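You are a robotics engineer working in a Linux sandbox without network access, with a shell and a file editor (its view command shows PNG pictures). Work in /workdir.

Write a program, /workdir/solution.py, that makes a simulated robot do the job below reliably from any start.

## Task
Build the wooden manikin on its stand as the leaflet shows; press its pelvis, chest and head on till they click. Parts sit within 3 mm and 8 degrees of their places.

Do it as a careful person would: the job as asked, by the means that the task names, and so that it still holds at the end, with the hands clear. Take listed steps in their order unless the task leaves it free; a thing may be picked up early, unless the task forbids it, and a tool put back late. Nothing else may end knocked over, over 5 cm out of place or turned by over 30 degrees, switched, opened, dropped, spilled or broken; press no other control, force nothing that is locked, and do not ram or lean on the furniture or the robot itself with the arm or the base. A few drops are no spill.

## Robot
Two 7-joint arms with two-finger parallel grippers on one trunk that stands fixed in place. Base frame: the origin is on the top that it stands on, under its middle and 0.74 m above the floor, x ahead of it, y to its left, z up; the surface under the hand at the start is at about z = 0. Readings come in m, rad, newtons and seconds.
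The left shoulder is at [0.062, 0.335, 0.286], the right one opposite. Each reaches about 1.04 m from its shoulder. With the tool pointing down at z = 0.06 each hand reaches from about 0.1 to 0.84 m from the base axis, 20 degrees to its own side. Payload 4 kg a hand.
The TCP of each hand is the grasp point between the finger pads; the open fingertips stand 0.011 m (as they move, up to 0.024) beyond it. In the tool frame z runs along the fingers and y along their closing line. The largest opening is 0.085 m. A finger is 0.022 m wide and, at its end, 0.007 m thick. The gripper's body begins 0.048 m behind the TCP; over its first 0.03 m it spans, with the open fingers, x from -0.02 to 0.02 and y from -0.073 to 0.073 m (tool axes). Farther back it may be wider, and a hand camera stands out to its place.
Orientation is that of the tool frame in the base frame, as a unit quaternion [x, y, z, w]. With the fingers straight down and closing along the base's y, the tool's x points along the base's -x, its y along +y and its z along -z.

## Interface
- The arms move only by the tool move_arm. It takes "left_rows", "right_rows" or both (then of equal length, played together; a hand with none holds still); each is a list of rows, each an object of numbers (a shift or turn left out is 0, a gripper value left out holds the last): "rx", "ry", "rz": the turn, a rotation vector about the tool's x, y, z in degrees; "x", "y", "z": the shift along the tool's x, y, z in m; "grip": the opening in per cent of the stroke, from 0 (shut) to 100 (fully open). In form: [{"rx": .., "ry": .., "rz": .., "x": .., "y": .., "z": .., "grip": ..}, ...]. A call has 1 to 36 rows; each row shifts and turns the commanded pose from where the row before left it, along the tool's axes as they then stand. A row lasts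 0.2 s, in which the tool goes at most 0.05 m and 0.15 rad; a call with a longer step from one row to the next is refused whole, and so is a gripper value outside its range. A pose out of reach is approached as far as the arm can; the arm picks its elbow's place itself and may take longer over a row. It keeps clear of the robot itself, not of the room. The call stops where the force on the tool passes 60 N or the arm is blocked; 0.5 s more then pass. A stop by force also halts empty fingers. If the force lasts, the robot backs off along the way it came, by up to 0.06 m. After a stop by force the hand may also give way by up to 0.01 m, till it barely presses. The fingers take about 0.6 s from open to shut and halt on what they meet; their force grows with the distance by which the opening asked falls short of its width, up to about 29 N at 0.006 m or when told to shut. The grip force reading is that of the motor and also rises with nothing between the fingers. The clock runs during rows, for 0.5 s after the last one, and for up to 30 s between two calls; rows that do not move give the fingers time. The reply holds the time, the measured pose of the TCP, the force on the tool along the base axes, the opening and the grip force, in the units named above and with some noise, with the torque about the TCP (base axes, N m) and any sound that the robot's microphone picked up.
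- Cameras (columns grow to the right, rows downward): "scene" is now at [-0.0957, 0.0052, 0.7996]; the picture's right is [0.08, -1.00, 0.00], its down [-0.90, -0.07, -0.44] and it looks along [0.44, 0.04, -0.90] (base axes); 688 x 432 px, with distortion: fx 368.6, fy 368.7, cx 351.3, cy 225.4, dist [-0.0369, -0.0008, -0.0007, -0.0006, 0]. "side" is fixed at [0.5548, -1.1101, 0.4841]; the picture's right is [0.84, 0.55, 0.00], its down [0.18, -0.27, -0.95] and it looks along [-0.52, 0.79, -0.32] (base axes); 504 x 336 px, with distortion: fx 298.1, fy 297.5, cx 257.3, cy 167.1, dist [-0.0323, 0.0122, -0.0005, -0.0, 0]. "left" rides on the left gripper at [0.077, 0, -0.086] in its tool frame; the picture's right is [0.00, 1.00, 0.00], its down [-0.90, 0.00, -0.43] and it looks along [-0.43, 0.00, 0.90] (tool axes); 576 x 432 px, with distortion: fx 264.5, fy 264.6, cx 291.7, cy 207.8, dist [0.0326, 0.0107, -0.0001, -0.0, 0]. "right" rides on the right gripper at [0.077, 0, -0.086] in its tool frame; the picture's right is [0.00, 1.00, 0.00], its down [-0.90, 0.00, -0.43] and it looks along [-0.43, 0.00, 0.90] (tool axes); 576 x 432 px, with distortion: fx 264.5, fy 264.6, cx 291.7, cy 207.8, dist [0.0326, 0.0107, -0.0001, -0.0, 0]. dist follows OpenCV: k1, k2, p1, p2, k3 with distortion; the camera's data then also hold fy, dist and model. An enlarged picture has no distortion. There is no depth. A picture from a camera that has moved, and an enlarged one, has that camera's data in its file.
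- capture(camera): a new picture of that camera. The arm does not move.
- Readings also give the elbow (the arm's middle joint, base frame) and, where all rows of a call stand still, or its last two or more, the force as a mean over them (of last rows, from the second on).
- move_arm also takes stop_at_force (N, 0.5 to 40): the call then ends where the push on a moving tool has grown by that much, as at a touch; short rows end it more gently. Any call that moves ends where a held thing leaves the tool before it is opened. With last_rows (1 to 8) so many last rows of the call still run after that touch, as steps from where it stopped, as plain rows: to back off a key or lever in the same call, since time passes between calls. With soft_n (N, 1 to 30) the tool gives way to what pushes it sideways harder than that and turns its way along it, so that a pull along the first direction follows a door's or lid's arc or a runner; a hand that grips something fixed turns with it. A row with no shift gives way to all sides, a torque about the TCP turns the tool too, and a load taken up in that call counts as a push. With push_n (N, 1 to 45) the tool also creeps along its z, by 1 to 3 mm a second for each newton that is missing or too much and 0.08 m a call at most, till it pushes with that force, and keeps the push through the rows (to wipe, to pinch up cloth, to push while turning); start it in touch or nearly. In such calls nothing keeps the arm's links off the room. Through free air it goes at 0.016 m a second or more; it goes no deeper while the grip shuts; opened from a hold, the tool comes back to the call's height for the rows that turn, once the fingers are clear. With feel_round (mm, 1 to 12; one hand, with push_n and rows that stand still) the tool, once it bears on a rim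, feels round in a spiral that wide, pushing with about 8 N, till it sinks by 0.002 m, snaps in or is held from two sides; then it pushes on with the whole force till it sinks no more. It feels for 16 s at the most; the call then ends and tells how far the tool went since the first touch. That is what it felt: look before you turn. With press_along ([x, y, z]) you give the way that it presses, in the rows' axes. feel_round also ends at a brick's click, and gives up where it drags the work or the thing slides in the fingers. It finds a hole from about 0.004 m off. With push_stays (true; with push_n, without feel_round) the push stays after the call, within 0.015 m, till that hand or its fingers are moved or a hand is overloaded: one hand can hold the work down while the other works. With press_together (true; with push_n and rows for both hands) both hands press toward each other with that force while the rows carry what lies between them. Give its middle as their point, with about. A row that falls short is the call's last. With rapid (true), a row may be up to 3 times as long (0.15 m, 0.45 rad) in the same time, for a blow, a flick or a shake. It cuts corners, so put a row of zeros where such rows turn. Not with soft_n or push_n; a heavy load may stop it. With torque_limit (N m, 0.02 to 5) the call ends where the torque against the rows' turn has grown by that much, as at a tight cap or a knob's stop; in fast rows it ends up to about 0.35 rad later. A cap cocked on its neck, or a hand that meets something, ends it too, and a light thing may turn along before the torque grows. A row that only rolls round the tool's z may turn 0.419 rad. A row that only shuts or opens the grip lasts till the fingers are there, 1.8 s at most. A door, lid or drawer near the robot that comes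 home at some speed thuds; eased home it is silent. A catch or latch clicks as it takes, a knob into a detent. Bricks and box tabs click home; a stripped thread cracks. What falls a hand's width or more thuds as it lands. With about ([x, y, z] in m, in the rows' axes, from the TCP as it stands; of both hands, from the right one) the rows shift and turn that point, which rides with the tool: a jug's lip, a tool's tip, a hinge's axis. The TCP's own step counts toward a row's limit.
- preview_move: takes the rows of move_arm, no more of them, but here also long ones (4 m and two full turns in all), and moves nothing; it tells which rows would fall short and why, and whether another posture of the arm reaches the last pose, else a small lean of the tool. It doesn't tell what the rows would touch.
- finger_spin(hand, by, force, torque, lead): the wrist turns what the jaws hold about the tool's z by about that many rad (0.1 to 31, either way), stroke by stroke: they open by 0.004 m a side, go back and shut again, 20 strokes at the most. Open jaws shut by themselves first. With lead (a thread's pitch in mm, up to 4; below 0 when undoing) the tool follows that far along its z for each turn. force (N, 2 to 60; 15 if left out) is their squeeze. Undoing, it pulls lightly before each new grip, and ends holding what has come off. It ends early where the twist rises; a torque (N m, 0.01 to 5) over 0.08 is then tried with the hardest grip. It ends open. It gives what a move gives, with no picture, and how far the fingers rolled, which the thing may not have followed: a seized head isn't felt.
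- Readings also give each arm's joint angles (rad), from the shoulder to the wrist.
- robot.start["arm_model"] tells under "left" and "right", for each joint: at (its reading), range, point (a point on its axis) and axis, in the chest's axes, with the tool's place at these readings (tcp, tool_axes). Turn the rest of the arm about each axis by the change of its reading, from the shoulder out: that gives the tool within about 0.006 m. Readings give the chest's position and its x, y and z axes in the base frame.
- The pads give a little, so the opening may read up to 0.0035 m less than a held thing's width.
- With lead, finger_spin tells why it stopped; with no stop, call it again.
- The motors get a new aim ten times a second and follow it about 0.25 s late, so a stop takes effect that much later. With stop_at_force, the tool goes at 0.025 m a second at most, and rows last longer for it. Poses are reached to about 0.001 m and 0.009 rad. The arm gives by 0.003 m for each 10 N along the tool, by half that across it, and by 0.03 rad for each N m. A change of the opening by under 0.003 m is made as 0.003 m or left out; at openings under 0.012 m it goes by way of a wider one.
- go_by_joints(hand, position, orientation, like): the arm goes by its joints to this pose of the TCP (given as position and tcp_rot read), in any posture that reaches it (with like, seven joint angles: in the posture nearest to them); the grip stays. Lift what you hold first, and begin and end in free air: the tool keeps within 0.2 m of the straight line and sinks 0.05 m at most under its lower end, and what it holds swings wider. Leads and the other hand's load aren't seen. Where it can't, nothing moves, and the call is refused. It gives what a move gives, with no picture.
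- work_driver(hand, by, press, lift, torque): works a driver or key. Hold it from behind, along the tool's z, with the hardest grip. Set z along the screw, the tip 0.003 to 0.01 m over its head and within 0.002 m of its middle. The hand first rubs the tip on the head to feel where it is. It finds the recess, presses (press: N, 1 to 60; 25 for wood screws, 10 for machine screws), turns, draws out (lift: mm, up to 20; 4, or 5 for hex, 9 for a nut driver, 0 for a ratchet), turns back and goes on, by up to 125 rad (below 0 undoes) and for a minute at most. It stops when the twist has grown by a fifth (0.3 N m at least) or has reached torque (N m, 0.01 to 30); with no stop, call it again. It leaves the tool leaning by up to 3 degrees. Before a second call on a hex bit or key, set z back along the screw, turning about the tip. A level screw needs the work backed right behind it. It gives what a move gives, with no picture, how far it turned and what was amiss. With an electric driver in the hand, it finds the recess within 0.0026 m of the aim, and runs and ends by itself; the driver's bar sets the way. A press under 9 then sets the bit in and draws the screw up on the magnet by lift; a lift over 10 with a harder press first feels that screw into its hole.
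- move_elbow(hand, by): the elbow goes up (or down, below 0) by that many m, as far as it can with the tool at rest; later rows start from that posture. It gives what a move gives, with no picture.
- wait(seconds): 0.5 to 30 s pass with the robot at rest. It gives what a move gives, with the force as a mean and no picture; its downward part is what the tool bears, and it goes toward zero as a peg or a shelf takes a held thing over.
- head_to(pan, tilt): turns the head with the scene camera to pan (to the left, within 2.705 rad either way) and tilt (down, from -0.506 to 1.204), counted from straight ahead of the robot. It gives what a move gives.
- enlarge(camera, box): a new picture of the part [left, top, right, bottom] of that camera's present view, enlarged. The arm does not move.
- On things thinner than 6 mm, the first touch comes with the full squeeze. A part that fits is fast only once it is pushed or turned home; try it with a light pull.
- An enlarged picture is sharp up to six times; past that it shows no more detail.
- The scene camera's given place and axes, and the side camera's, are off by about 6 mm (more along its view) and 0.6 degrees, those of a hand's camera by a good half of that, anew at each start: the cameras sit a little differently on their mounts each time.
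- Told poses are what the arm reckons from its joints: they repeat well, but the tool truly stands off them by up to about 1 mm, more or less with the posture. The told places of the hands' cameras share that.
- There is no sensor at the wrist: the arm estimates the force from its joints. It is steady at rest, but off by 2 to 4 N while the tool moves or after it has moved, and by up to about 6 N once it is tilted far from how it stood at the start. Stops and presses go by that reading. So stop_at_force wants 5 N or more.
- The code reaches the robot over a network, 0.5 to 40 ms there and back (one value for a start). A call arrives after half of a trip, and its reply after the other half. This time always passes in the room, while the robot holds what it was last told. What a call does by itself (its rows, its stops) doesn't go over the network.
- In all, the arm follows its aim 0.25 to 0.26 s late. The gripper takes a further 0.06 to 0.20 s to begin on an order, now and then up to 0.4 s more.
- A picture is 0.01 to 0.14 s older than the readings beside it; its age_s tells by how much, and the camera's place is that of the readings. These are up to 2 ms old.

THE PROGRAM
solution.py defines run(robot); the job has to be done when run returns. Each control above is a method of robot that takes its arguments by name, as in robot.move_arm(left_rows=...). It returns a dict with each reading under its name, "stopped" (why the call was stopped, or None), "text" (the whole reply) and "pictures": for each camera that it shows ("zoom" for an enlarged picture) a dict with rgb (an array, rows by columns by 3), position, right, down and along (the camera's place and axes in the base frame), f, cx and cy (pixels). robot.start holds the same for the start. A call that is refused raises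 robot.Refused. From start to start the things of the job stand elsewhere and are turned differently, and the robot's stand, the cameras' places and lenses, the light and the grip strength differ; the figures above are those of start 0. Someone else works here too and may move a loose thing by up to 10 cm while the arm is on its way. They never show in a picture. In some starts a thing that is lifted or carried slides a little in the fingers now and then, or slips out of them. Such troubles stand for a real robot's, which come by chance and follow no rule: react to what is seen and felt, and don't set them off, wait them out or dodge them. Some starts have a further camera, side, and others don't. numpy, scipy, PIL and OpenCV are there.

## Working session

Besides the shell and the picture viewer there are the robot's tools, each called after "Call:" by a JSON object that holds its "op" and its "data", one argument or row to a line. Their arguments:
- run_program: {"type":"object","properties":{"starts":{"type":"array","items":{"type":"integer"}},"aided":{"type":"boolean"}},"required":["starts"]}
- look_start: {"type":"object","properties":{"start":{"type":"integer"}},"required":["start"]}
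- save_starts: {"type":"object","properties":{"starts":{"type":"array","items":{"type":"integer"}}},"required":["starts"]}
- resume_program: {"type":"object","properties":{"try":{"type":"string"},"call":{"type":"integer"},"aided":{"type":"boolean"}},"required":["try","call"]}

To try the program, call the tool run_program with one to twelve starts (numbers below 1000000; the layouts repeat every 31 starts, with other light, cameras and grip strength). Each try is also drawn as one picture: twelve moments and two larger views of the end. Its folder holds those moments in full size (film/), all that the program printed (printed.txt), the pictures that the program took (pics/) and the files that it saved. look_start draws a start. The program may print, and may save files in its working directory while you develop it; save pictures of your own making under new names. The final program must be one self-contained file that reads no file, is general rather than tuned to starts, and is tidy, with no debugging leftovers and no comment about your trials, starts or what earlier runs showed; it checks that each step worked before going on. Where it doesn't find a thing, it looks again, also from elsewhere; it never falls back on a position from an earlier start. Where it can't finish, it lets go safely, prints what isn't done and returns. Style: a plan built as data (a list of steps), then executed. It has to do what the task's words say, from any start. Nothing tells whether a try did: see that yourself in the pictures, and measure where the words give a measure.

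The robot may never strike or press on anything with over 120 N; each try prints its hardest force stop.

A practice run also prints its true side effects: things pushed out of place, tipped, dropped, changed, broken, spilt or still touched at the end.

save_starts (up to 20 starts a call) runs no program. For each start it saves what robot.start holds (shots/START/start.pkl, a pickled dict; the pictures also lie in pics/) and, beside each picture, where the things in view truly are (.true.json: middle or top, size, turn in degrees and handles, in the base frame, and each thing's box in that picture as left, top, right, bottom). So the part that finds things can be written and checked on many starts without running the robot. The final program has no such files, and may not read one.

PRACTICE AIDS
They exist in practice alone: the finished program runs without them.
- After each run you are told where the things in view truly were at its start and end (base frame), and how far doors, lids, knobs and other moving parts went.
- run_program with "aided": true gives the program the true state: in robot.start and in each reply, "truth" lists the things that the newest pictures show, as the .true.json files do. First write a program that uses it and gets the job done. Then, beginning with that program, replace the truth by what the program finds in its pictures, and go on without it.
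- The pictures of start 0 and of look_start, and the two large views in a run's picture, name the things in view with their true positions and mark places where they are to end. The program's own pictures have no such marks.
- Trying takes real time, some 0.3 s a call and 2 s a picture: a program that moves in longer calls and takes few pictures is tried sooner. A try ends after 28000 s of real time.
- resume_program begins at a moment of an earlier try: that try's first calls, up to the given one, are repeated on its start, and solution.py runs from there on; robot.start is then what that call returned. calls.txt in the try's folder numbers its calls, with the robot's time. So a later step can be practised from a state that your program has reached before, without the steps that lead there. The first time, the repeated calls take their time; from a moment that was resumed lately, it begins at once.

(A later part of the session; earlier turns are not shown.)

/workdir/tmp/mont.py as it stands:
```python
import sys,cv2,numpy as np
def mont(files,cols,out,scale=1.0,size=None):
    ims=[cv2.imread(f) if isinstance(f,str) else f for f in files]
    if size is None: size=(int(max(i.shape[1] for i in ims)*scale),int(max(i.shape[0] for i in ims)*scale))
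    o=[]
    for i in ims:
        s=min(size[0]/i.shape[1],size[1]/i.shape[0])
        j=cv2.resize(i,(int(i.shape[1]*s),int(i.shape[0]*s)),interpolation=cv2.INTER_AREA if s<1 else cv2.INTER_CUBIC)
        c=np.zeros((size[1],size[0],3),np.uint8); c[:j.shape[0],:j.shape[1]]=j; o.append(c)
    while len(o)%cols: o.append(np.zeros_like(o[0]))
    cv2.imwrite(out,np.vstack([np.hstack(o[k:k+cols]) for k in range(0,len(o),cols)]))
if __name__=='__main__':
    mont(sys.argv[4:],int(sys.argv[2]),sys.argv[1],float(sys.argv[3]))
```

View /workdir/tmp/m.png

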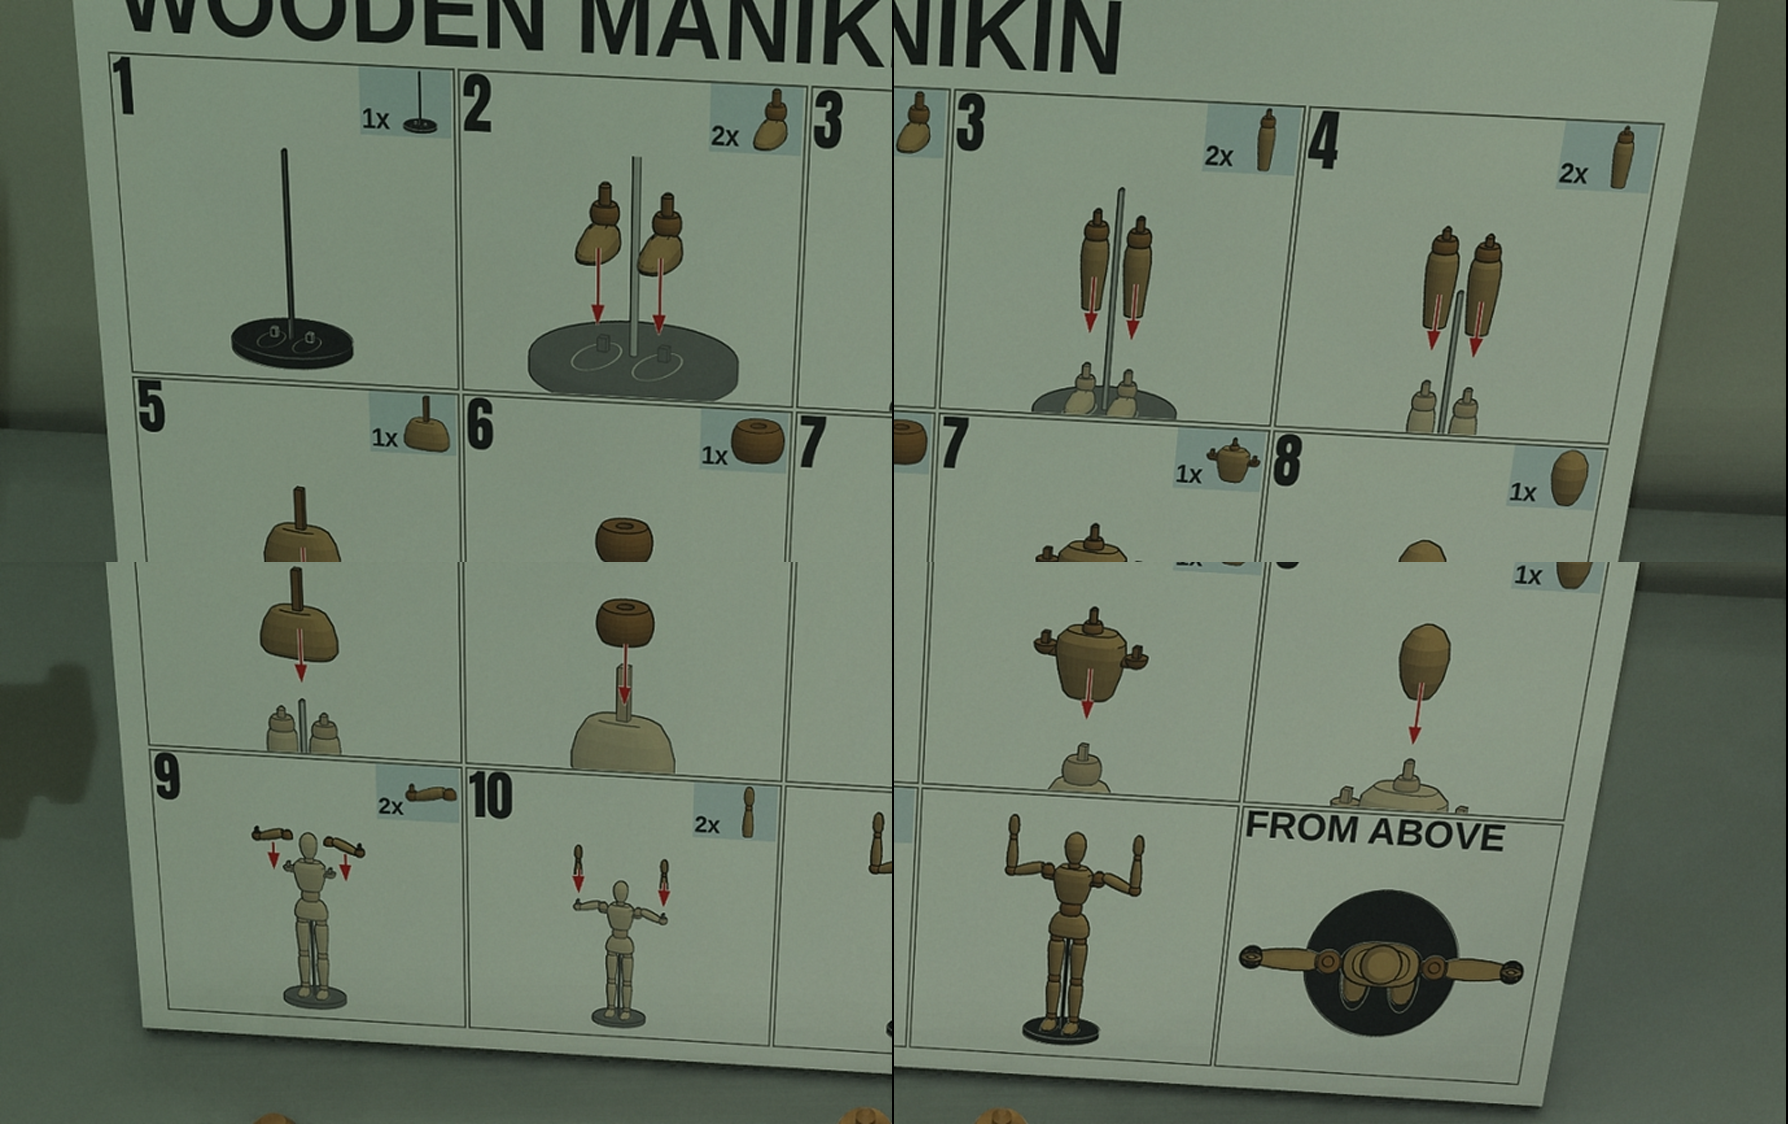

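View /workdir/tmp/m2.png

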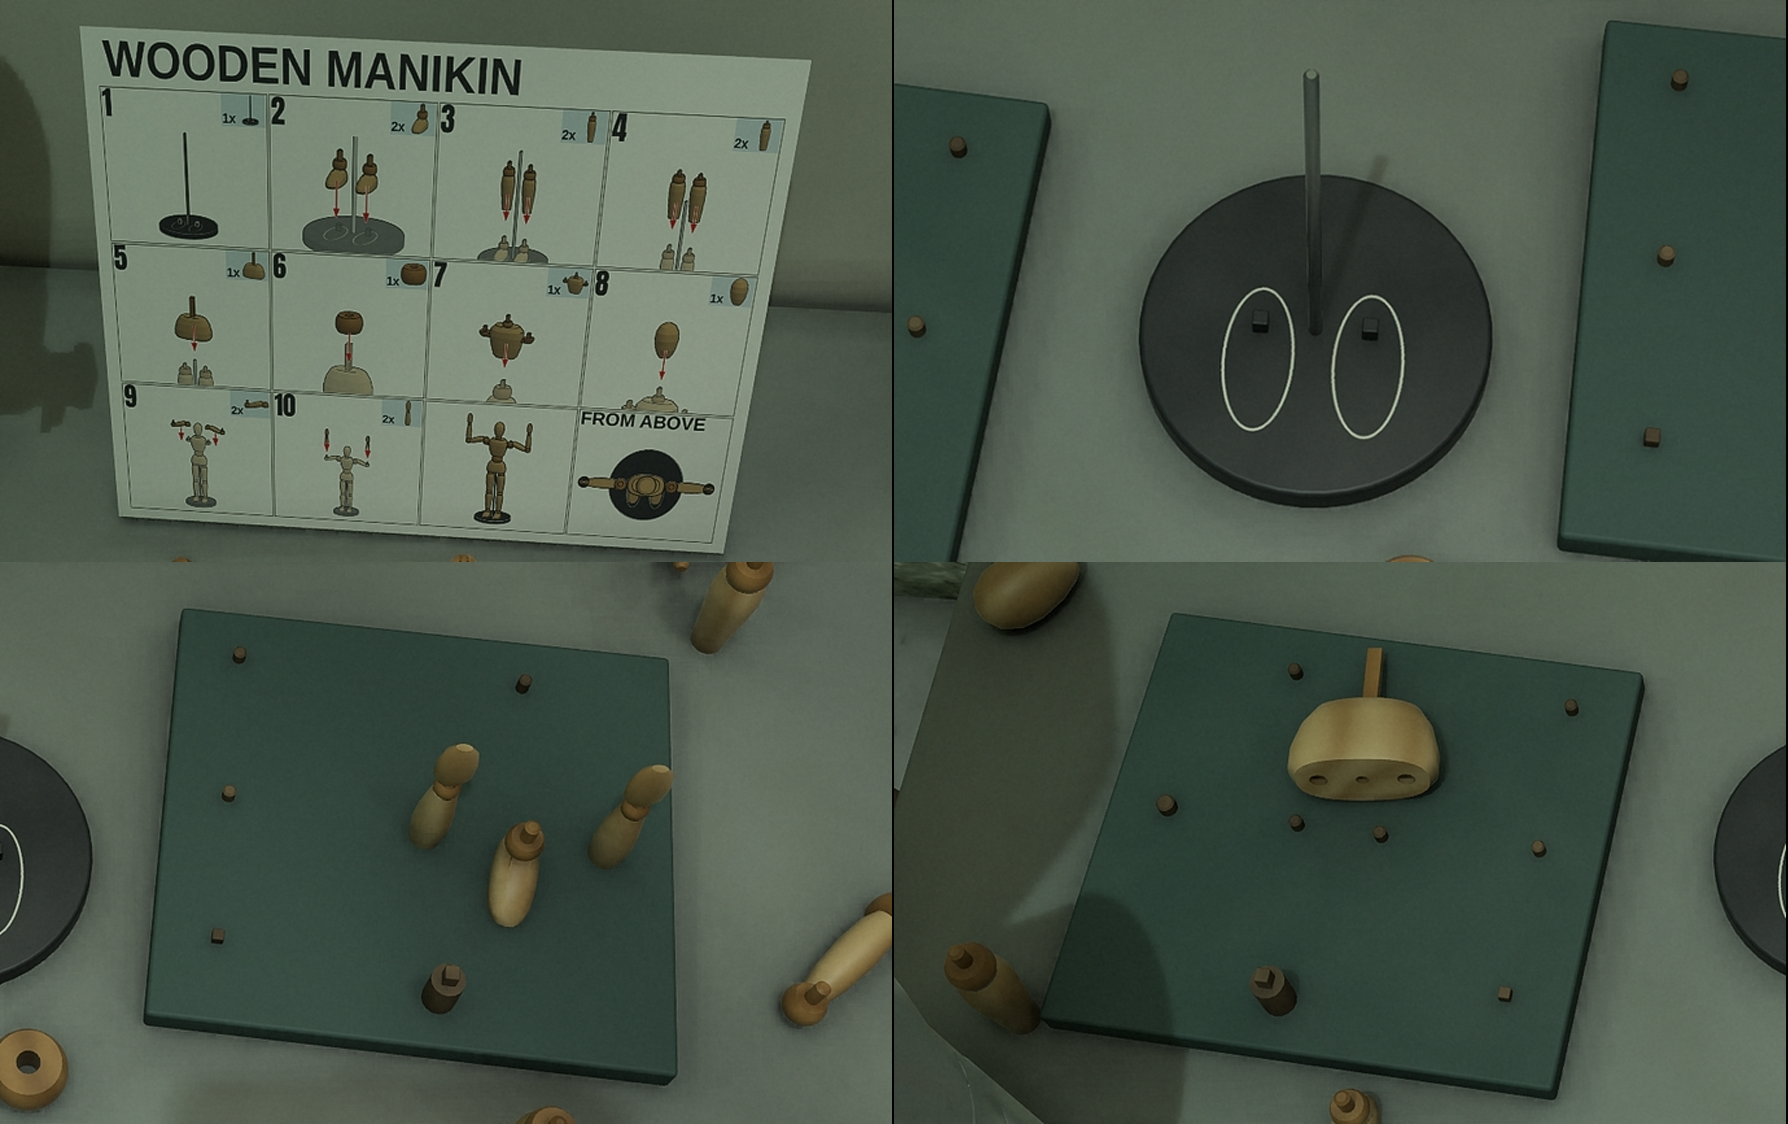

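View /workdir/runs/002_start0/film.png

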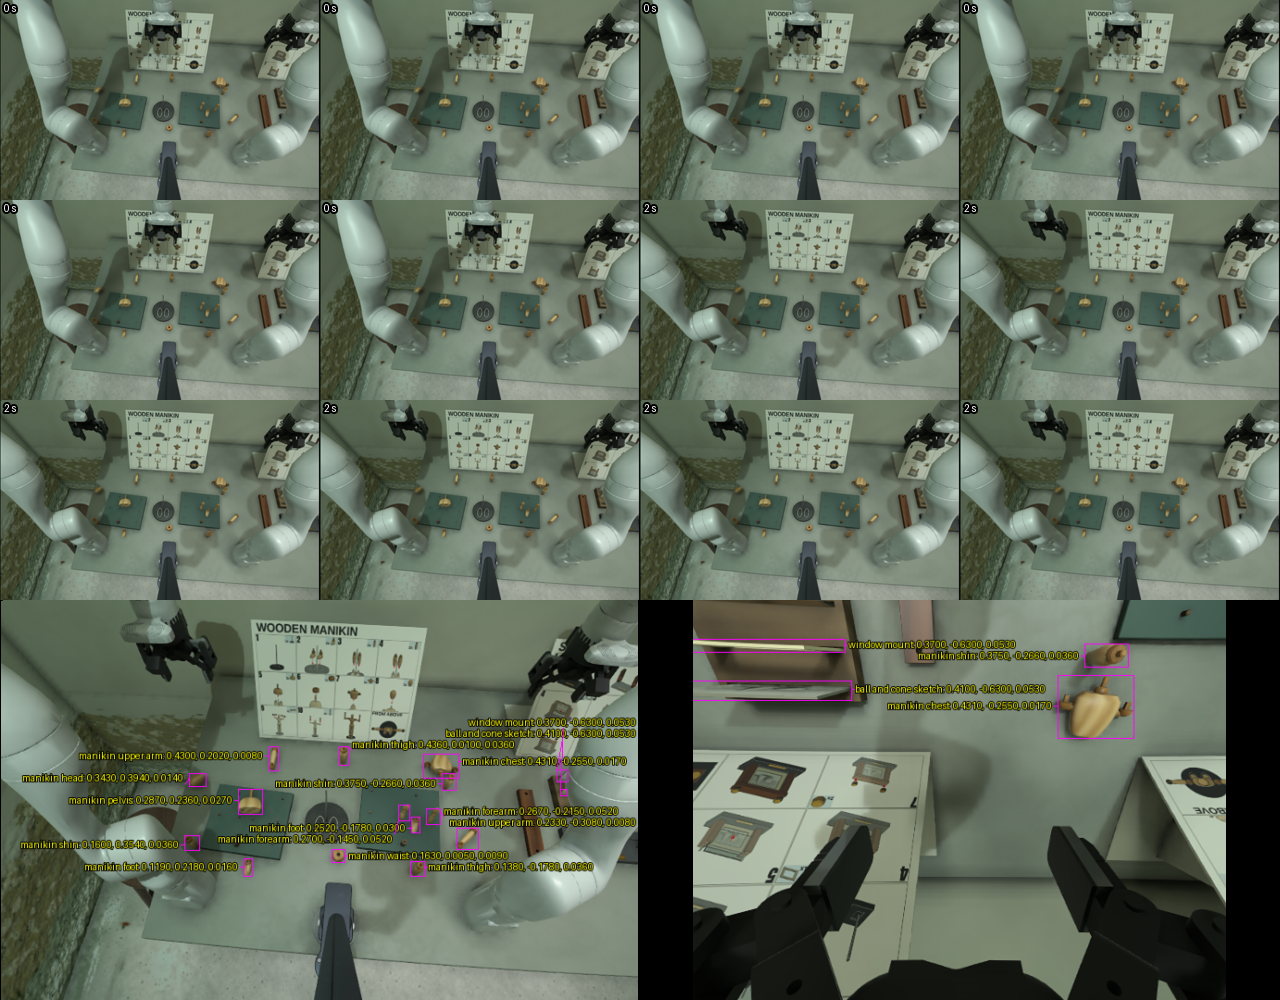

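```bash
cd /workdir; python3 - <<'E'
import json,glob,pickle,numpy as np
from collections import Counter
for s in range(16):
    seen={}
    for c in ['scene','left','right','side']:
        try: d=json.load(open(f'shots/{s}/pics/000_{c}.true.json'))
        except: continue
        for t in d['things']: seen[(t['name'],tuple(t['centre']))]=t
    st=pickle.load(open(f'shots/{s}/start.pkl','rb'))
    print('--',s, 'L',st['left_position'],'R',st['right_position'],'head',st['head pan, tilt'],'chest',st['chest position'],list(st['pictures']), 'sh',st['arm_model']['left']['point'][1])
    print('   ',' | '.join(f"{t['name'].replace('manikin ','')[:5]} {t['centre'][0]:.2f},{t['centre'][1]:.2f},{t['centre'][2]*1000:.0f} t{t['tilt']}" for k,t in sorted(seen.items()) if 'mani' in k[0] or 'peg' in k[0]))
E
```

```text
-- 0 L [0.4562, 0.0549, 0.2645] R [0.462, -0.4245, 0.2662] head [0.082, 1.117] chest [0.0001, -0.0, 0.2858] ['scene', 'right', 'left', 'side'] sh [0.062, 0.335, 0.0]
    chest 0.43,-0.26,17 t84 | foot 0.12,0.22,16 t0 | foot 0.25,-0.18,30 t0 | forea 0.27,-0.21,52 t0 | forea 0.27,-0.14,52 t0 | head 0.34,0.39,14 t80 | leafl 0.60,0.04,133 t0 | pelvi 0.29,0.24,27 t99 | shin 0.16,0.35,36 t0 | shin 0.38,-0.27,36 t0 | thigh 0.14,-0.18,36 t0 | thigh 0.44,0.01,36 t0 | upper 0.23,-0.31,8 t12 | upper 0.43,0.20,8 t12 | waist 0.16,0.01,9 t0
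-- 1 L [0.4426, 0.1242, 0.3017] R [0.3736, -0.2681, 0.3325] head [-0.161, 1.072] chest [-0.0002, -0.0, 0.2858] ['scene', 'right', 'left', 'side'] sh [0.0606, 0.3353, 0.0]
    chest 0.42,-0.27,17 t84 | foot 0.16,0.12,16 t0 | foot 0.17,-0.26,16 t0 | forea 0.28,-0.22,52 t0 | forea 0.28,-0.15,52 t0 | head 0.44,0.06,14 t80 | leafl 0.58,0.05,133 t0 | pelvi 0.14,-0.03,13 t99 | shin 0.12,0.20,36 t0 | shin 0.17,0.26,36 t0 | thigh 0.21,0.22,50 t0 | thigh 0.43,-0.18,36 t0 | upper 0.16,-0.15,8 t12 | upper 0.41,0.34,8 t12 | waist 0.43,0.19,9 t0 | peg b 0.28,-0.15,21 t0
-- 2 L [0.4505, 0.0922, 0.3146] R [0.4829, -0.4234, 0.2717] head [-0.058, 1.155] chest [-0.0001, -0.0001, 0.2856] ['scene', 'right', 'left', 'side'] sh [0.0615, 0.3352, 0.0]
    chest 0.38,-0.30,17 t84 | foot 0.09,0.26,16 t0 | foot 0.34,-0.10,7 t97 | forea 0.24,-0.24,52 t0 | forea 0.24,-0.31,52 t0 | head 0.39,0.14,14 t80 | leafl 0.54,0.01,133 t0 | pelvi 0.20,0.26,27 t99 | shin 0.12,0.10,14 t105 | shin 0.40,-0.03,36 t0 | thigh 0.11,-0.24,36 t0 | thigh 0.12,0.06,36 t0 | upper 0.14,0.31,14 t1 | upper 0.19,-0.34,21 t21 | waist 0.13,0.21,9 t0
-- 3 L [0.4636, 0.5925, 0.3158] R [0.3761, 0.0079, 0.2976] head [0.798, 1.075] chest [0.0, -0.0, 0.2858] ['scene', 'right', 'left', 'side'] sh [0.0588, 0.3352, 0.0]
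    chest 0.34,0.22,31 t84 | foot 0.36,0.56,16 t0 | foot 0.43,0.65,16 t0 | forea 0.27,0.30,52 t0 | forea 0.27,0.23,52 t0 | head 0.16,0.78,14 t82 | leafl 0.61,0.59,133 t0 | pelvi 0.15,0.66,13 t99 | shin 0.40,0.81,36 t0 | shin 0.44,0.32,36 t0 | thigh 0.23,0.30,50 t0 | thigh 0.42,0.38,36 t0 | upper 0.31,0.72,22 t12 | upper 0.41,0.48,8 t12 | waist 0.16,0.59,9 t0
-- 4 L [0.4626, 0.4019, 0.2907] R [0.4521, -0.0837, 0.2964] head [0.288, 1.201] chest [0.0, -0.0, 0.2856] ['scene', 'right', 'left', 'side'] sh [0.0635, 0.3341, 0.0]
    chest 0.43,0.17,17 t84 | foot 0.16,0.02,16 t0 | foot 0.25,-0.21,16 t0 | forea 0.28,-0.12,52 t0 | forea 0.28,-0.05,52 t0 | head 0.39,0.37,14 t82 | leafl 0.58,0.18,133 t0 | pelvi 0.14,0.45,13 t99 | shin 0.13,-0.04,36 t0 | shin 0.41,-0.02,36 t0 | thigh 0.23,0.29,50 t0 | thigh 0.41,0.26,36 t0 | upper 0.13,0.17,8 t12 | upper 0.20,-0.12,22 t12 | waist 0.29,0.38,23 t0 | peg b 0.28,-0.05,21 t0
-- 5 L [0.4226, 0.1814, 0.3056] R [0.4264, -0.1719, 0.3159] head [0.042, 1.15] chest [0.0, 0.0001, 0.2858] ['scene', 'right', 'left', 'side'] sh [0.0597, 0.3354, 0.0]
    chest 0.12,-0.12,17 t84 | foot 0.26,0.17,30 t0 | foot 0.38,-0.12,30 t0 | forea 0.31,-0.15,52 t0 | forea 0.32,-0.22,52 t0 | head 0.39,0.14,14 t80 | leafl 0.59,-0.02,133 t0 | pelvi 0.22,0.39,13 t99 | shin 0.14,-0.25,36 t0 | shin 0.43,0.25,36 t0 | thigh 0.23,-0.20,50 t0 | thigh 0.24,0.24,50 t0 | upper 0.16,0.29,8 t12 | upper 0.40,-0.19,21 t21 | waist 0.13,0.21,9 t0 | peg b 0.31,-0.15,21 t0
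-- 6 L [0.4433, 0.4144, 0.2765] R [0.3739, -0.0475, 0.3409] head [0.531, 1.171] chest [0.0001, 0.0001, 0.2859] ['scene', 'right', 'left', 'side'] sh [0.0628, 0.3346, 0.0]
    chest 0.40,-0.04,17 t83 | foot 0.31,0.27,30 t0 | foot 0.42,-0.14,16 t0 | forea 0.28,-0.12,52 t0 | forea 0.28,-0.05,52 t0 | head 0.24,0.33,28 t80 | pelvi 0.35,0.48,13 t99 | shin 0.16,0.31,36 t0 | shin 0.44,0.33,36 t0 | thigh 0.17,0.03,36 t0 | thigh 0.28,0.39,50 t0 | upper 0.14,0.09,8 t12 | upper 0.40,0.16,8 t12 | waist 0.41,0.28,9 t0 | peg b 0.28,-0.05,21 t0 | peg b 0.29,0.35,21 t0
-- 7 L [0.4694, 0.2742, 0.267] R [0.4439, -0.1208, 0.2589] head [0.18, 1.117] chest [-0.0002, 0.0, 0.2859] ['scene', 'right', 'left', 'side'] sh [0.0568, 0.3343, 0.0]
    chest 0.42,0.02,17 t84 | foot 0.32,-0.07,30 t0 | foot 0.33,0.23,30 t0 | forea 0.29,-0.17,52 t0 | forea 0.29,-0.24,52 t0 | head 0.29,0.40,14 t80 | leafl 0.58,0.12,133 t0 | pelvi 0.11,0.03,13 t99 | shin 0.28,-0.28,36 t0 | shin 0.40,0.18,36 t0 | thigh 0.15,0.21,36 t0 | thigh 0.17,-0.07,36 t0 | upper 0.17,0.35,8 t12 | upper 0.23,-0.26,21 t15 | waist 0.39,0.23,15 t33 | peg b 0.29,-0.16,21 t0
-- 8 L [0.1689, 0.6628, 0.3064] R [0.3761, 0.0041, 0.2637] head [0.621, 1.044] chest [-0.0, 0.0, 0.2857] ['scene', 'right', 'left', 'side'] sh [0.0554, 0.3327, 0.0]
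    chest 0.36,0.39,17 t84 | foot 0.26,0.11,16 t0 | foot 0.36,0.51,16 t0 | forea 0.30,0.24,52 t0 | forea 0.30,0.17,52 t0 | head 0.30,0.71,28 t80 | pelvi 0.21,0.53,27 t99 | shin 0.33,0.18,50 t0 | shin 0.35,0.61,50 t0 | thigh 0.12,0.21,36 t0 | thigh 0.12,0.59,36 t0 | upper 0.36,0.77,8 t12 | upper 0.42,0.18,8 t12 | waist 0.25,0.78,9 t0
-- 9 L [0.4732, 0.4943, 0.3448] R [0.3759, -0.0011, 0.3107] head [0.237, 1.145] chest [-0.0001, -0.0002, 0.2857] ['scene', 'right', 'left', 'side'] sh [0.0607, 0.3353, 0.0]
    chest 0.15,-0.12,17 t84 | foot 0.26,-0.19,16 t0 | foot 0.40,0.09,16 t0 | forea 0.30,-0.13,52 t0 | forea 0.30,-0.06,52 t0 | head 0.39,0.19,14 t80 | pelvi 0.24,0.40,27 t99 | shin 0.15,0.08,36 t0 | shin 0.36,0.31,50 t0 | stand 0.25,0.14,86 t0 | thigh 0.14,0.01,36 t0 | thigh 0.25,0.01,50 t0 | upper 0.15,0.21,8 t12 | upper 0.28,0.25,22 t12 | waist 0.38,0.47,9 t0 | peg b 0.30,-0.05,21 t0
-- 10 L [0.1685, 0.6628, 0.3449] R [0.3761, 0.0102, 0.2907] head [0.768, 0.935] chest [0.0, 0.0001, 0.2859] ['scene', 'right', 'left', 'side'] sh [0.0559, 0.3335, 0.0]
    chest 0.39,0.27,17 t84 | foot 0.39,0.51,16 t0 | foot 0.41,0.58,16 t0 | forea 0.26,0.16,52 t0 | forea 0.26,0.23,52 t0 | head 0.15,0.70,14 t80 | pelvi 0.17,0.55,15 t112 | shin 0.34,0.42,36 t0 | shin 0.43,0.39,36 t0 | thigh 0.32,0.69,50 t0 | thigh 0.33,0.36,11 t87 | upper 0.26,0.79,8 t12 | upper 0.40,0.15,8 t12 | waist 0.17,0.62,9 t0
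-- 11 L [0.4277, 0.1667, 0.2629] R [0.4563, -0.2943, 0.3384] head [0.063, 1.141] chest [0.0, 0.0001, 0.2857] ['scene', 'right', 'left', 'side'] sh [0.0596, 0.3354, 0.0]
    chest 0.12,-0.19,17 t84 | foot 0.39,0.20,16 t0 | foot 0.40,0.01,16 t0 | forea 0.22,-0.33,52 t0 | forea 0.25,-0.27,52 t0 | head 0.42,-0.07,14 t80 | leafl 0.59,-0.06,133 t0 | pelvi 0.12,0.21,13 t99 | shin 0.14,-0.08,36 t0 | shin 0.42,-0.15,36 t0 | thigh 0.18,0.31,36 t0 | thigh 0.27,-0.38,50 t0 | upper 0.15,-0.34,15 t25 | upper 0.25,0.31,8 t12 | waist 0.14,0.17,9 t0 | peg b 0.28,0.18,21 t0
-- 12 L [0.2094, 0.7814, 0.2371] R [0.3735, 0.043, 0.2607] head [0.84, 1.033] chest [-0.0001, -0.0001, 0.2859] ['scene', 'right', 'left', 'side'] sh [0.0554, 0.3327, 0.0]
    chest 0.14,0.21,17 t84 | foot 0.16,0.58,16 t0 | foot 0.41,0.18,16 t0 | forea 0.28,0.18,52 t0 | forea 0.28,0.25,52 t0 | head 0.12,0.70,14 t80 | pelvi 0.38,0.76,13 t108 | shin 0.35,0.18,50 t0 | shin 0.44,0.34,36 t0 | thigh 0.39,0.47,36 t0 | thigh 0.41,0.26,11 t87 | upper 0.40,0.38,8 t12 | upper 0.40,0.63,8 t12 | waist 0.17,0.44,9 t0 | peg b 0.28,0.63,21 t0
-- 13 L [0.5398, 0.0644, 0.3138] R [0.4162, -0.3995, 0.2878] head [0.028, 1.136] chest [-0.0002, -0.0001, 0.2858] ['scene', 'right', 'left', 'side'] sh [0.0616, 0.3351, 0.0]
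    chest 0.14,-0.20,17 t84 | foot 0.11,-0.11,16 t0 | foot 0.12,-0.01,16 t0 | forea 0.28,-0.32,52 t0 | forea 0.28,-0.25,52 t0 | head 0.34,0.33,14 t80 | leafl 0.58,-0.02,133 t0 | pelvi 0.11,0.03,13 t99 | shin 0.39,-0.24,36 t0 | shin 0.42,0.16,36 t0 | thigh 0.44,0.11,36 t0 | thigh 0.44,0.03,36 t0 | upper 0.18,-0.32,11 t135 | upper 0.36,-0.04,8 t12 | waist 0.15,0.29,9 t0
-- 14 L [0.4178, 0.4685, 0.3201] R [0.3731, 0.0521, 0.256] head [0.66, 0.923] chest [0.0, -0.0, 0.286] ['scene', 'right', 'left', 'side'] sh [0.0603, 0.3354, 0.0]
    chest 0.42,0.49,17 t84 | foot 0.15,0.83,16 t0 | foot 0.17,0.27,16 t0 | forea 0.28,0.28,52 t0 | forea 0.28,0.35,52 t0 | head 0.42,0.67,14 t80 | pelvi 0.24,0.88,13 t99 | shin 0.35,0.55,36 t0 | shin 0.42,0.37,36 t0 | thigh 0.38,0.60,36 t0 | upper 0.30,0.73,22 t12 | upper 0.35,0.25,21 t16
-- 15 L [0.062, 0.6764, 0.3234] R [0.3756, 0.0052, 0.3029] head [1.107, 0.995] chest [0.0, 0.0001, 0.2857] ['scene', 'right', 'left', 'side'] sh [0.0546, 0.3304, 0.0]
    chest 0.39,0.37,31 t83 | foot 0.15,0.67,16 t0 | foot 0.43,0.64,16 t0 | forea 0.30,0.25,52 t0 | forea 0.31,0.32,52 t0 | head 0.44,0.78,14 t80 | pelvi 0.11,0.61,13 t99 | shin 0.14,0.31,36 t0 | shin 0.35,0.70,50 t0 | thigh 0.13,0.43,36 t0 | thigh 0.36,0.51,36 t0 | upper 0.23,0.23,21 t47 | upper 0.35,0.82,21 t12 | waist 0.16,0.83,9 t0
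```

```bash
cd /workdir; python3 - <<'E'
import pickle,numpy as np,cv2,sys
sys.path.insert(0,'tmp')
from mont import mont
from scipy.spatial.transform import Rotation as R
np.set_printoptions(precision=4,suppress=True,linewidth=200)
ims=[]
for s in range(16):
    st=pickle.load(open(f'shots/{s}/start.pkl','rb'))
    for h in ['left','right']:
        p=st['pictures'][h]
        Rt=R.from_quat(st[h+'_tcp_rot']).as_matrix(); t=np.array(st[h+'_position'])
        Rc=np.c_[p['right'],p['down'],p['along']]
        print(s,h[0],Rt.T@(p['position']-t)*1000,Rt.T@p['along'],Rt.T@p['right'],p['f'],p['fy'],p['cx'],p['cy'],p['dist'][:2],p['rgb'].shape[:2], st[h+'_joint angles'] if h=='left' else '')
        if h=='left': ims.append(p['rgb'][:,:,::-1].copy())
    p=st['pictures']['scene']
mont(ims,4,'tmp/m.png',0.8)
E
```

```text
0 l [ 75.1   0.5 -85.6] [-0.4294  0.0005  0.9031] [-0.0006  1.     -0.0007] 264.5 264.6 291.7 207.8 [0.0326 0.0107] (432, 576) [0.382, 0.475, -0.353, 1.408, 0.164, 1.288, 2.396]
0 r [ 77.8006   0.3156 -85.5994] [-0.4295 -0.0002  0.9031] [-0.001   1.     -0.0002] 264.5 264.6 291.7 207.8 [0.0326 0.0107] (432, 576) 
1 l [ 78.    0.  -85.9] [-0.4303 -0.001   0.9027] [-0.0008  1.      0.0007] 264.5 264.6 291.7 207.8 [0.0326 0.0107] (432, 576) [0.108, 0.363, -0.548, 1.485, 0.192, 1.346, 2.47]
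1 r [ 76.2  -0.3 -85.7] [-0.4305  0.      0.9026] [-0.0006  1.     -0.0003] 264.5 264.6 291.7 207.8 [0.0326 0.0107] (432, 576) 
2 l [ 78.   -1.  -85.6] [-0.43    0.0019  0.9028] [ 0.0016  1.     -0.0014] 264.5 264.6 291.7 207.8 [0.0326 0.0107] (432, 576) [0.29, 0.389, -0.384, 1.379, 0.145, 1.401, 2.468]
2 r [ 75.9     -0.0518 -85.4   ] [-0.4306  0.0026  0.9025] [ 0.0029  1.     -0.0014] 264.5 264.6 291.7 207.8 [0.0326 0.0107] (432, 576) 
3 l [ 75.8  -1.  -85.6] [-0.4316 -0.0017  0.9021] [-0.0016  1.      0.0011] 264.5 264.6 291.7 207.8 [0.0326 0.0107] (432, 576) [-0.229, 0.443, 0.567, 1.314, -0.234, 1.45, -2.361]
3 r [ 77.2      0.7712 -85.5986] [-0.4319 -0.0026  0.9019] [-0.0016  1.      0.0021] 264.5 264.6 291.7 207.8 [0.0326 0.0107] (432, 576) 
4 l [ 75.798    1.0516 -85.5   ] [-0.4316  0.0005  0.9021] [ 0.0004  1.     -0.0005] 264.5 264.6 291.7 207.8 [0.0326 0.0107] (432, 576) [0.712, 0.508, 1.381, 1.637, -0.504, 1.421, -2.419]
4 r [ 77.5292  -0.1292 -85.4557] [-0.4309  0.0009  0.9025] [ 0.0017  1.     -0.0002] 264.5 264.6 291.7 207.8 [0.0326 0.0107] (432, 576) 
5 l [ 78.    1.2 -85.6] [-0.4306  0.0005  0.9025] [ 0.      1.     -0.0006] 264.5 264.6 291.7 207.8 [0.0326 0.0107] (432, 576) [-0.059, 0.26, -0.574, 1.609, 0.145, 1.316, 2.606]
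5 r [ 76.7     -0.8288 -85.6018] [-0.4301 -0.0006  0.9029] [0.0002 1.     0.0007] 264.5 264.6 291.7 207.8 [0.0326 0.0107] (432, 576) 
6 l [ 78.4974  -1.357  -85.5   ] [-0.43    0.0007  0.9028] [ 0.0001  1.     -0.0007] 264.5 264.6 291.7 207.8 [0.0326 0.0107] (432, 576) [0.555, 0.33, 1.04, 1.716, -0.297, 1.265, -2.587]
6 r [ 76.0002   0.048  -85.4   ] [-0.4294 -0.0002  0.9031] [0.0005 1.     0.0005] 264.5 264.6 291.7 207.8 [0.0326 0.0107] (432, 576) 
7 l [ 75.7014  -0.6486 -85.7   ] [-0.4301 -0.0019  0.9028] [-0.0007  1.      0.0017] 264.5 264.6 291.7 207.8 [0.0326 0.0107] (432, 576) [-0.637, 0.565, -1.225, 1.623, 0.545, 1.342, 2.473]
7 r [ 77.1271   0.9544 -85.6544] [-0.4293 -0.0015  0.9032] [-0.0003  1.      0.0016] 264.5 264.6 291.7 207.8 [0.0326 0.0107] (432, 576) 
8 l [ 76.1   1.5 -85.3] [-0.4307  0.0005  0.9025] [0.0012 1.     0.    ] 264.5 264.6 291.7 207.8 [0.0326 0.0107] (432, 576) [-1.038, 0.11, 0.248, 1.747, -0.028, 1.286, -1.848]
8 r [ 77.8  -0.4 -85.5] [-0.4302  0.0001  0.9028] [0.0017 1.     0.0008] 264.5 264.6 291.7 207.8 [0.0326 0.0107] (432, 576) 
9 l [ 77.0775   1.3208 -85.5491] [-0.43    0.0018  0.9028] [ 0.0014  1.     -0.0013] 264.5 264.6 291.7 207.8 [0.0326 0.0107] (432, 576) [0.134, 0.372, 0.778, 1.368, -0.258, 1.508, -2.512]
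9 r [ 76.7     -0.7284 -85.8016] [-0.4299  0.0008  0.9029] [ 0.0008  1.     -0.0005] 264.5 264.6 291.7 207.8 [0.0326 0.0107] (432, 576) 
10 l [ 78.4  -1.2 -85.7] [-0.4285 -0.0008  0.9036] [-0.0011  1.      0.0005] 264.5 264.6 291.7 207.8 [0.0326 0.0107] (432, 576) [-0.853, 0.091, 0.452, 1.649, -0.04, 1.412, -1.831]
10 r [ 75.8288   0.0712 -85.6519] [-0.4281 -0.0014  0.9038] [-0.0018  1.      0.0007] 264.5 264.6 291.7 207.8 [0.0326 0.0107] (432, 576) 
11 l [ 81.8705   1.3364 -83.7364] [-0.4289 -0.0006  0.9033] [0.0001 1.     0.0008] 264.5 264.6 291.7 207.8 [0.0326 0.0107] (432, 576) [-0.075, 0.34, -0.661, 1.672, 0.22, 1.206, 2.506]
11 r [ 76.798   -1.0536 -85.4   ] [-0.4276  0.0006  0.9039] [ 0.0002  1.     -0.0006] 264.5 264.6 291.7 207.8 [0.0326 0.0107] (432, 576) 
12 l [ 76.7  -1.6 -85.3] [-0.4292  0.0002  0.9032] [0.0012 1.     0.0003] 264.5 264.6 291.7 207.8 [0.0326 0.0107] (432, 576) [-1.035, 0.459, 0.333, 1.511, -0.157, 1.197, -1.747]
12 r [ 76.1   0.8 -85.6] [-0.4288 -0.0001  0.9034] [0.0017 1.     0.0009] 264.5 264.6 291.7 207.8 [0.0326 0.0107] (432, 576) 
13 l [ 76.9  -1.8 -85.7] [-0.4302  0.0003  0.9028] [0.001  1.     0.0002] 264.5 264.6 291.7 207.8 [0.0326 0.0107] (432, 576) [0.3, 0.628, -0.433, 1.007, 0.25, 1.552, 2.478]
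13 r [ 76.1286   0.9    -85.7524] [-0.4291 -0.0002  0.9034] [0.0001 1.     0.0003] 264.5 264.6 291.7 207.8 [0.0326 0.0107] (432, 576) 
14 l [ 76.    1.6 -85.7] [-0.4284  0.0009  0.9036] [ 0.0004  1.     -0.0007] 264.5 264.6 291.7 207.8 [0.0326 0.0107] (432, 576) [0.054, 0.192, 0.525, 1.623, -0.098, 1.353, -2.658]
14 r [ 77.6988  -0.6554 -85.2   ] [-0.4297  0.0022  0.903 ] [-0.0001  1.     -0.0023] 264.5 264.6 291.7 207.8 [0.0326 0.0107] (432, 576) 
15 l [ 75.5   0.2 -86.2] [-0.4302 -0.0002  0.9027] [0.     1.     0.0001] 264.5 264.6 291.7 207.8 [0.0326 0.0107] (432, 576) [-1.491, 0.094, 0.087, 1.707, -0.009, 1.342, -1.562]
15 r [ 77.5709   0.555  -85.845 ] [-0.4301 -0.0004  0.9028] [-0.0004  1.      0.0003] 264.5 264.6 291.7 207.8 [0.0326 0.0107] (432, 576) 
```

View /workdir/tmp/m.png

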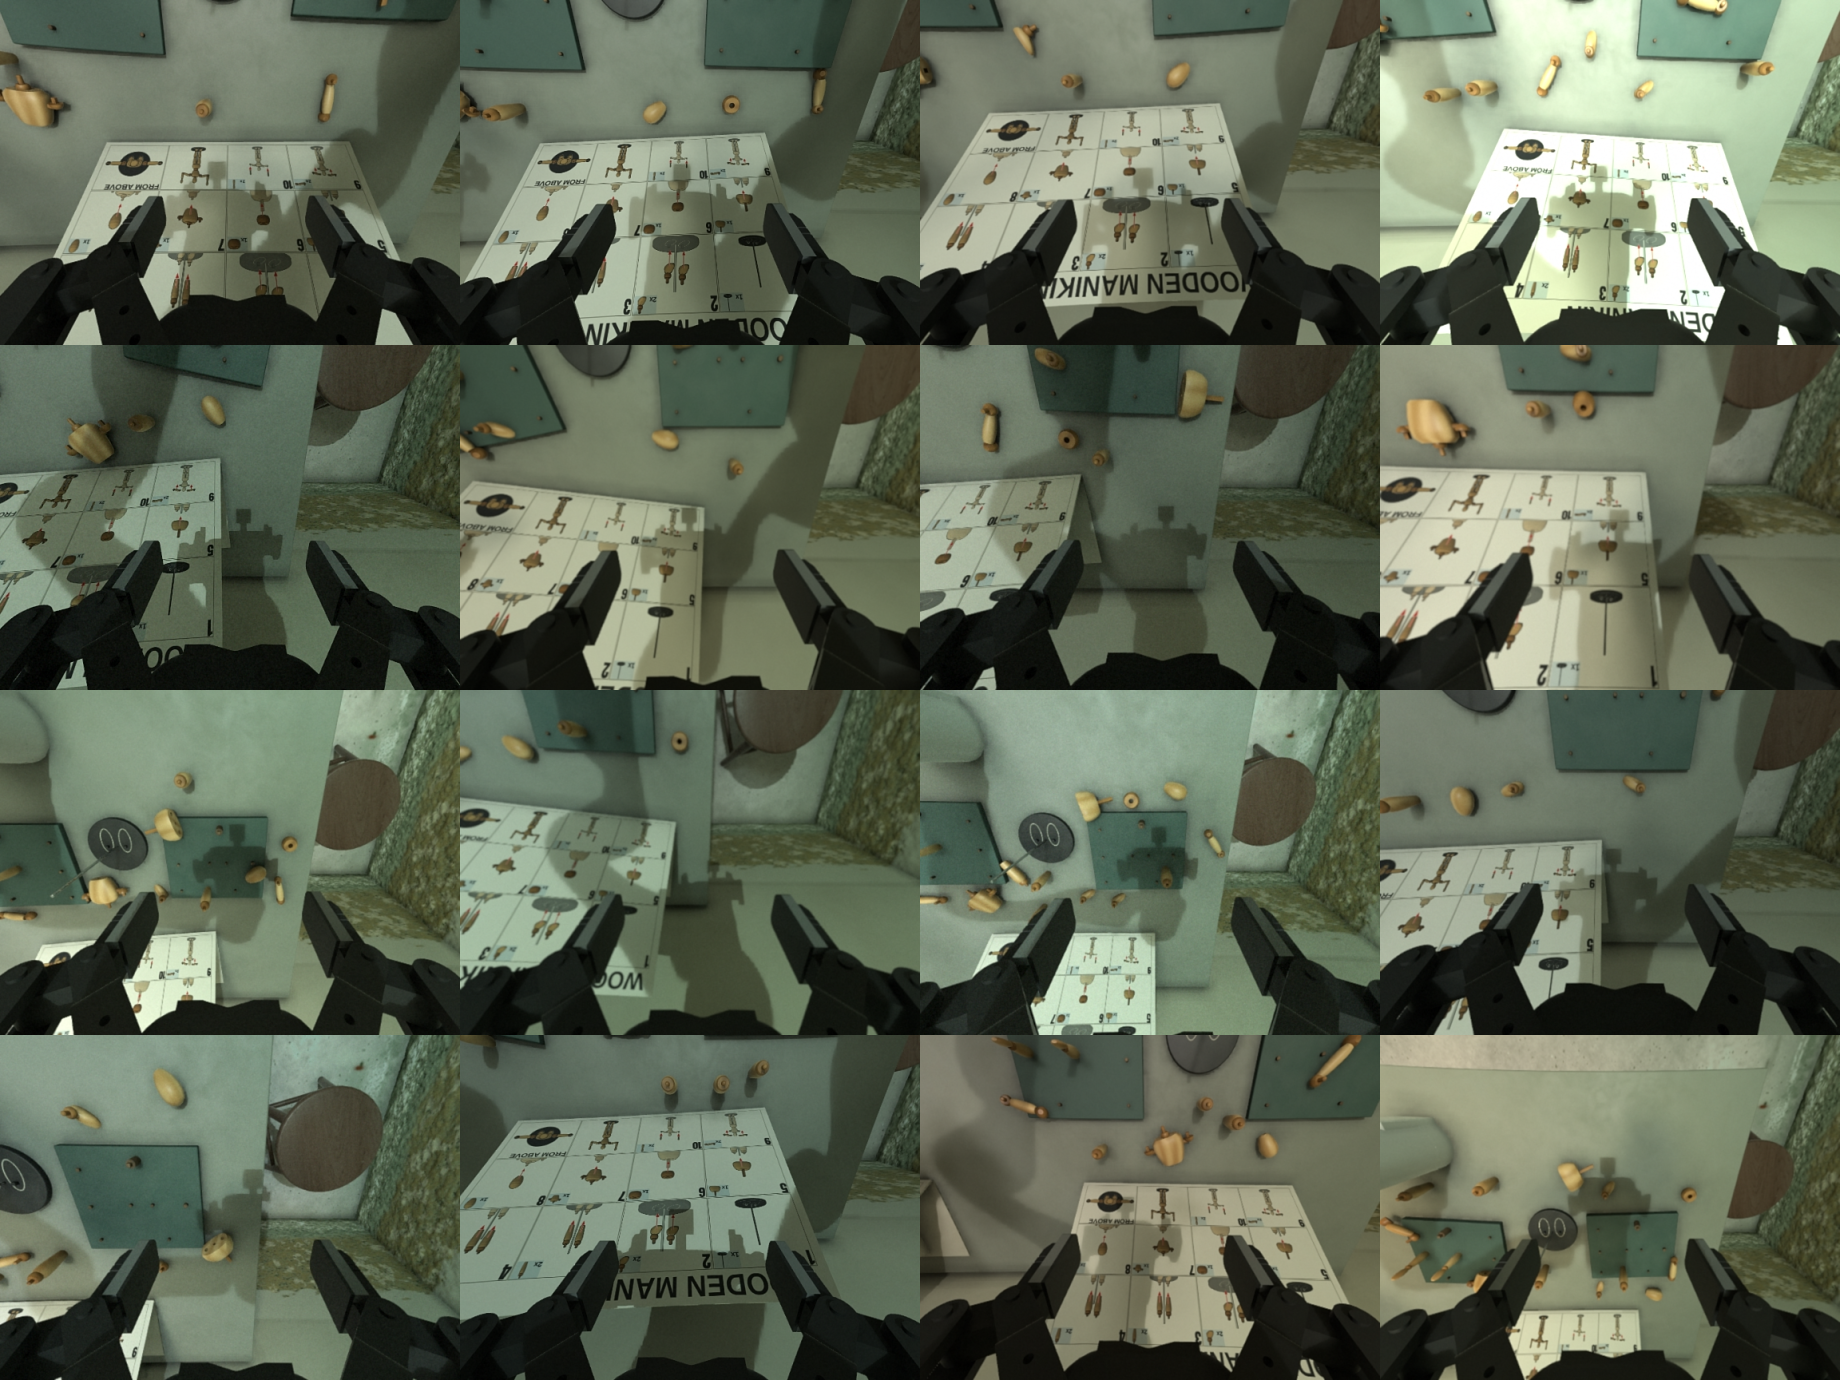

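```bash
mkdir -p /workdir/dev; cd /workdir; cat > dev/x0.py <<'E'
import numpy as np, time, os, pickle
from scipy.spatial.transform import Rotation as Rot
np.set_printoptions(precision=4,suppress=True,linewidth=200)
def T(R=None,p=None):
    M=np.eye(4)
    if R is not None: M[:3,:3]=R
    if p is not None: M[:3,3]=p
    return M
def inv(M): return T(M[:3,:3].T,-M[:3,:3].T@M[:3,3])
def pose(r,h): return T(Rot.from_quat(r[h+'_tcp_rot']).as_matrix(),r[h+'_position'])
def toolR(yaw,tx=0,ty=0):
    return (Rot.from_euler('z',yaw,degrees=True)*Rot.from_euler('y',180,degrees=True)*Rot.from_rotvec(np.radians([tx,ty,0]))).as_matrix()
def rows(A,B,step=0.045,rot=0.14):
    d=B[:3,3]-A[:3,3]; rv=Rot.from_matrix(A[:3,:3].T@B[:3,:3]).as_rotvec()
    n=max(1,int(np.ceil(max(np.linalg.norm(d)/step,np.linalg.norm(rv)/rot))))
    out=[];R=A[:3,:3]
    for i in range(n):
        s=R.T@d/n; w=np.degrees(rv/n)
        out.append(dict(x=float(s[0]),y=float(s[1]),z=float(s[2]),rx=float(w[0]),ry=float(w[1]),rz=float(w[2])))
        R=R@Rot.from_rotvec(rv/n).as_matrix()
    return out
def err(A,B):
    return (A[:3,3]-B[:3,3])*1000, np.degrees(Rot.from_matrix(A[:3,:3]@B[:3,:3].T).as_rotvec())
def campose(p): return T(np.c_[p['right'],p['down'],p['along']],p['position'])
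E
cat > solution.py <<'E'
import numpy as np, time, os, sys
def run(robot):
    print(os.getcwd(), os.path.exists('/workdir/dev/x0.py'), os.cpu_count(), sys.version)
    sys.path.insert(0,'/workdir/dev')
    import x0
    from x0 import T,inv,pose,toolR,rows,err,campose
    r=robot.start
    def go(h,B,**k):
        nonlocal r
        t=time.time()
        r=robot.move_arm(**{h+'_rows':rows(pose(r,h),B)},**k)
        print('go',round(time.time()-t,2),r['t'],r['stopped'],*err(pose(r,h),B),r[h+'_contact_force'],r[h+'_joint angles'],r[h+'_elbow'])
    def cap(h):
        t=time.time()
        c=robot.capture(camera=h)
        M=inv(pose(r,h))@campose(c['pictures'][h])
        print('  cap',round(time.time()-t,2),M[:3,3]*1000,M[:3,2],M[:3,0],list(c.keys()))
    cap('left')
    for p,R in (([0.4,0.05,0.25],toolR(0)),([0.4,0.05,0.25],toolR(0)),([0.4,0.05,0.25],toolR(0)),([0.4,0.051,0.25],toolR(0)),([0.4,0.0513,0.25],toolR(0)),([0.4,0.0516,0.25],toolR(0)),([0.35,0.1,0.25],toolR(60)),([0.35,0.1,0.25],toolR(120,20)),([0.35,0.1,0.25],toolR(180,0,30))):
        go('left',T(R,p)); cap('left')
        r=robot.wait(seconds=0.5); print('   wait',*err(pose(r,'left'),T(R,p)),r['left_contact_force'])
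    t=time.time();p=robot.preview_move(left_rows=[{'y':-0.9}]); print(time.time()-t,p)
    t=time.time();p=robot.preview_move(left_rows=[{'y':-0.1}]); print(time.time()-t,p)
    t=time.time();r=robot.go_by_joints(hand='left',position=[0.3,0.1,0.3],orientation=[0,1,0,0]); print(time.time()-t,r['text'])
    t=time.time();r=robot.head_to(pan=0.,tilt=1.0); print(time.time()-t,r['text'],list(r['pictures']))
    t=time.time();r=robot.enlarge(camera='left',box=[200,100,296,172]); print(time.time()-t,r['text'],{k:(v if k!='rgb' else v.shape) for k,v in r['pictures']['zoom'].items()})
    t=time.time();r=robot.enlarge(camera='left',box=[200,100,250,250]); print(time.time()-t,r['text'],{k:(v if k!='rgb' else v.shape) for k,v in r['pictures']['zoom'].items()})
    t=time.time();r=robot.enlarge(camera='left',box=[0,0,576,432]); print(time.time()-t,r['text'],{k:(v if k!='rgb' else v.shape) for k,v in r['pictures']['zoom'].items()})
    t=time.time();r=robot.enlarge(camera='left',box=[0,0,50,50]); print(time.time()-t,r['text'],{k:(v if k!='rgb' else v.shape) for k,v in r['pictures']['zoom'].items()})
E
```

```text
(no output)
```

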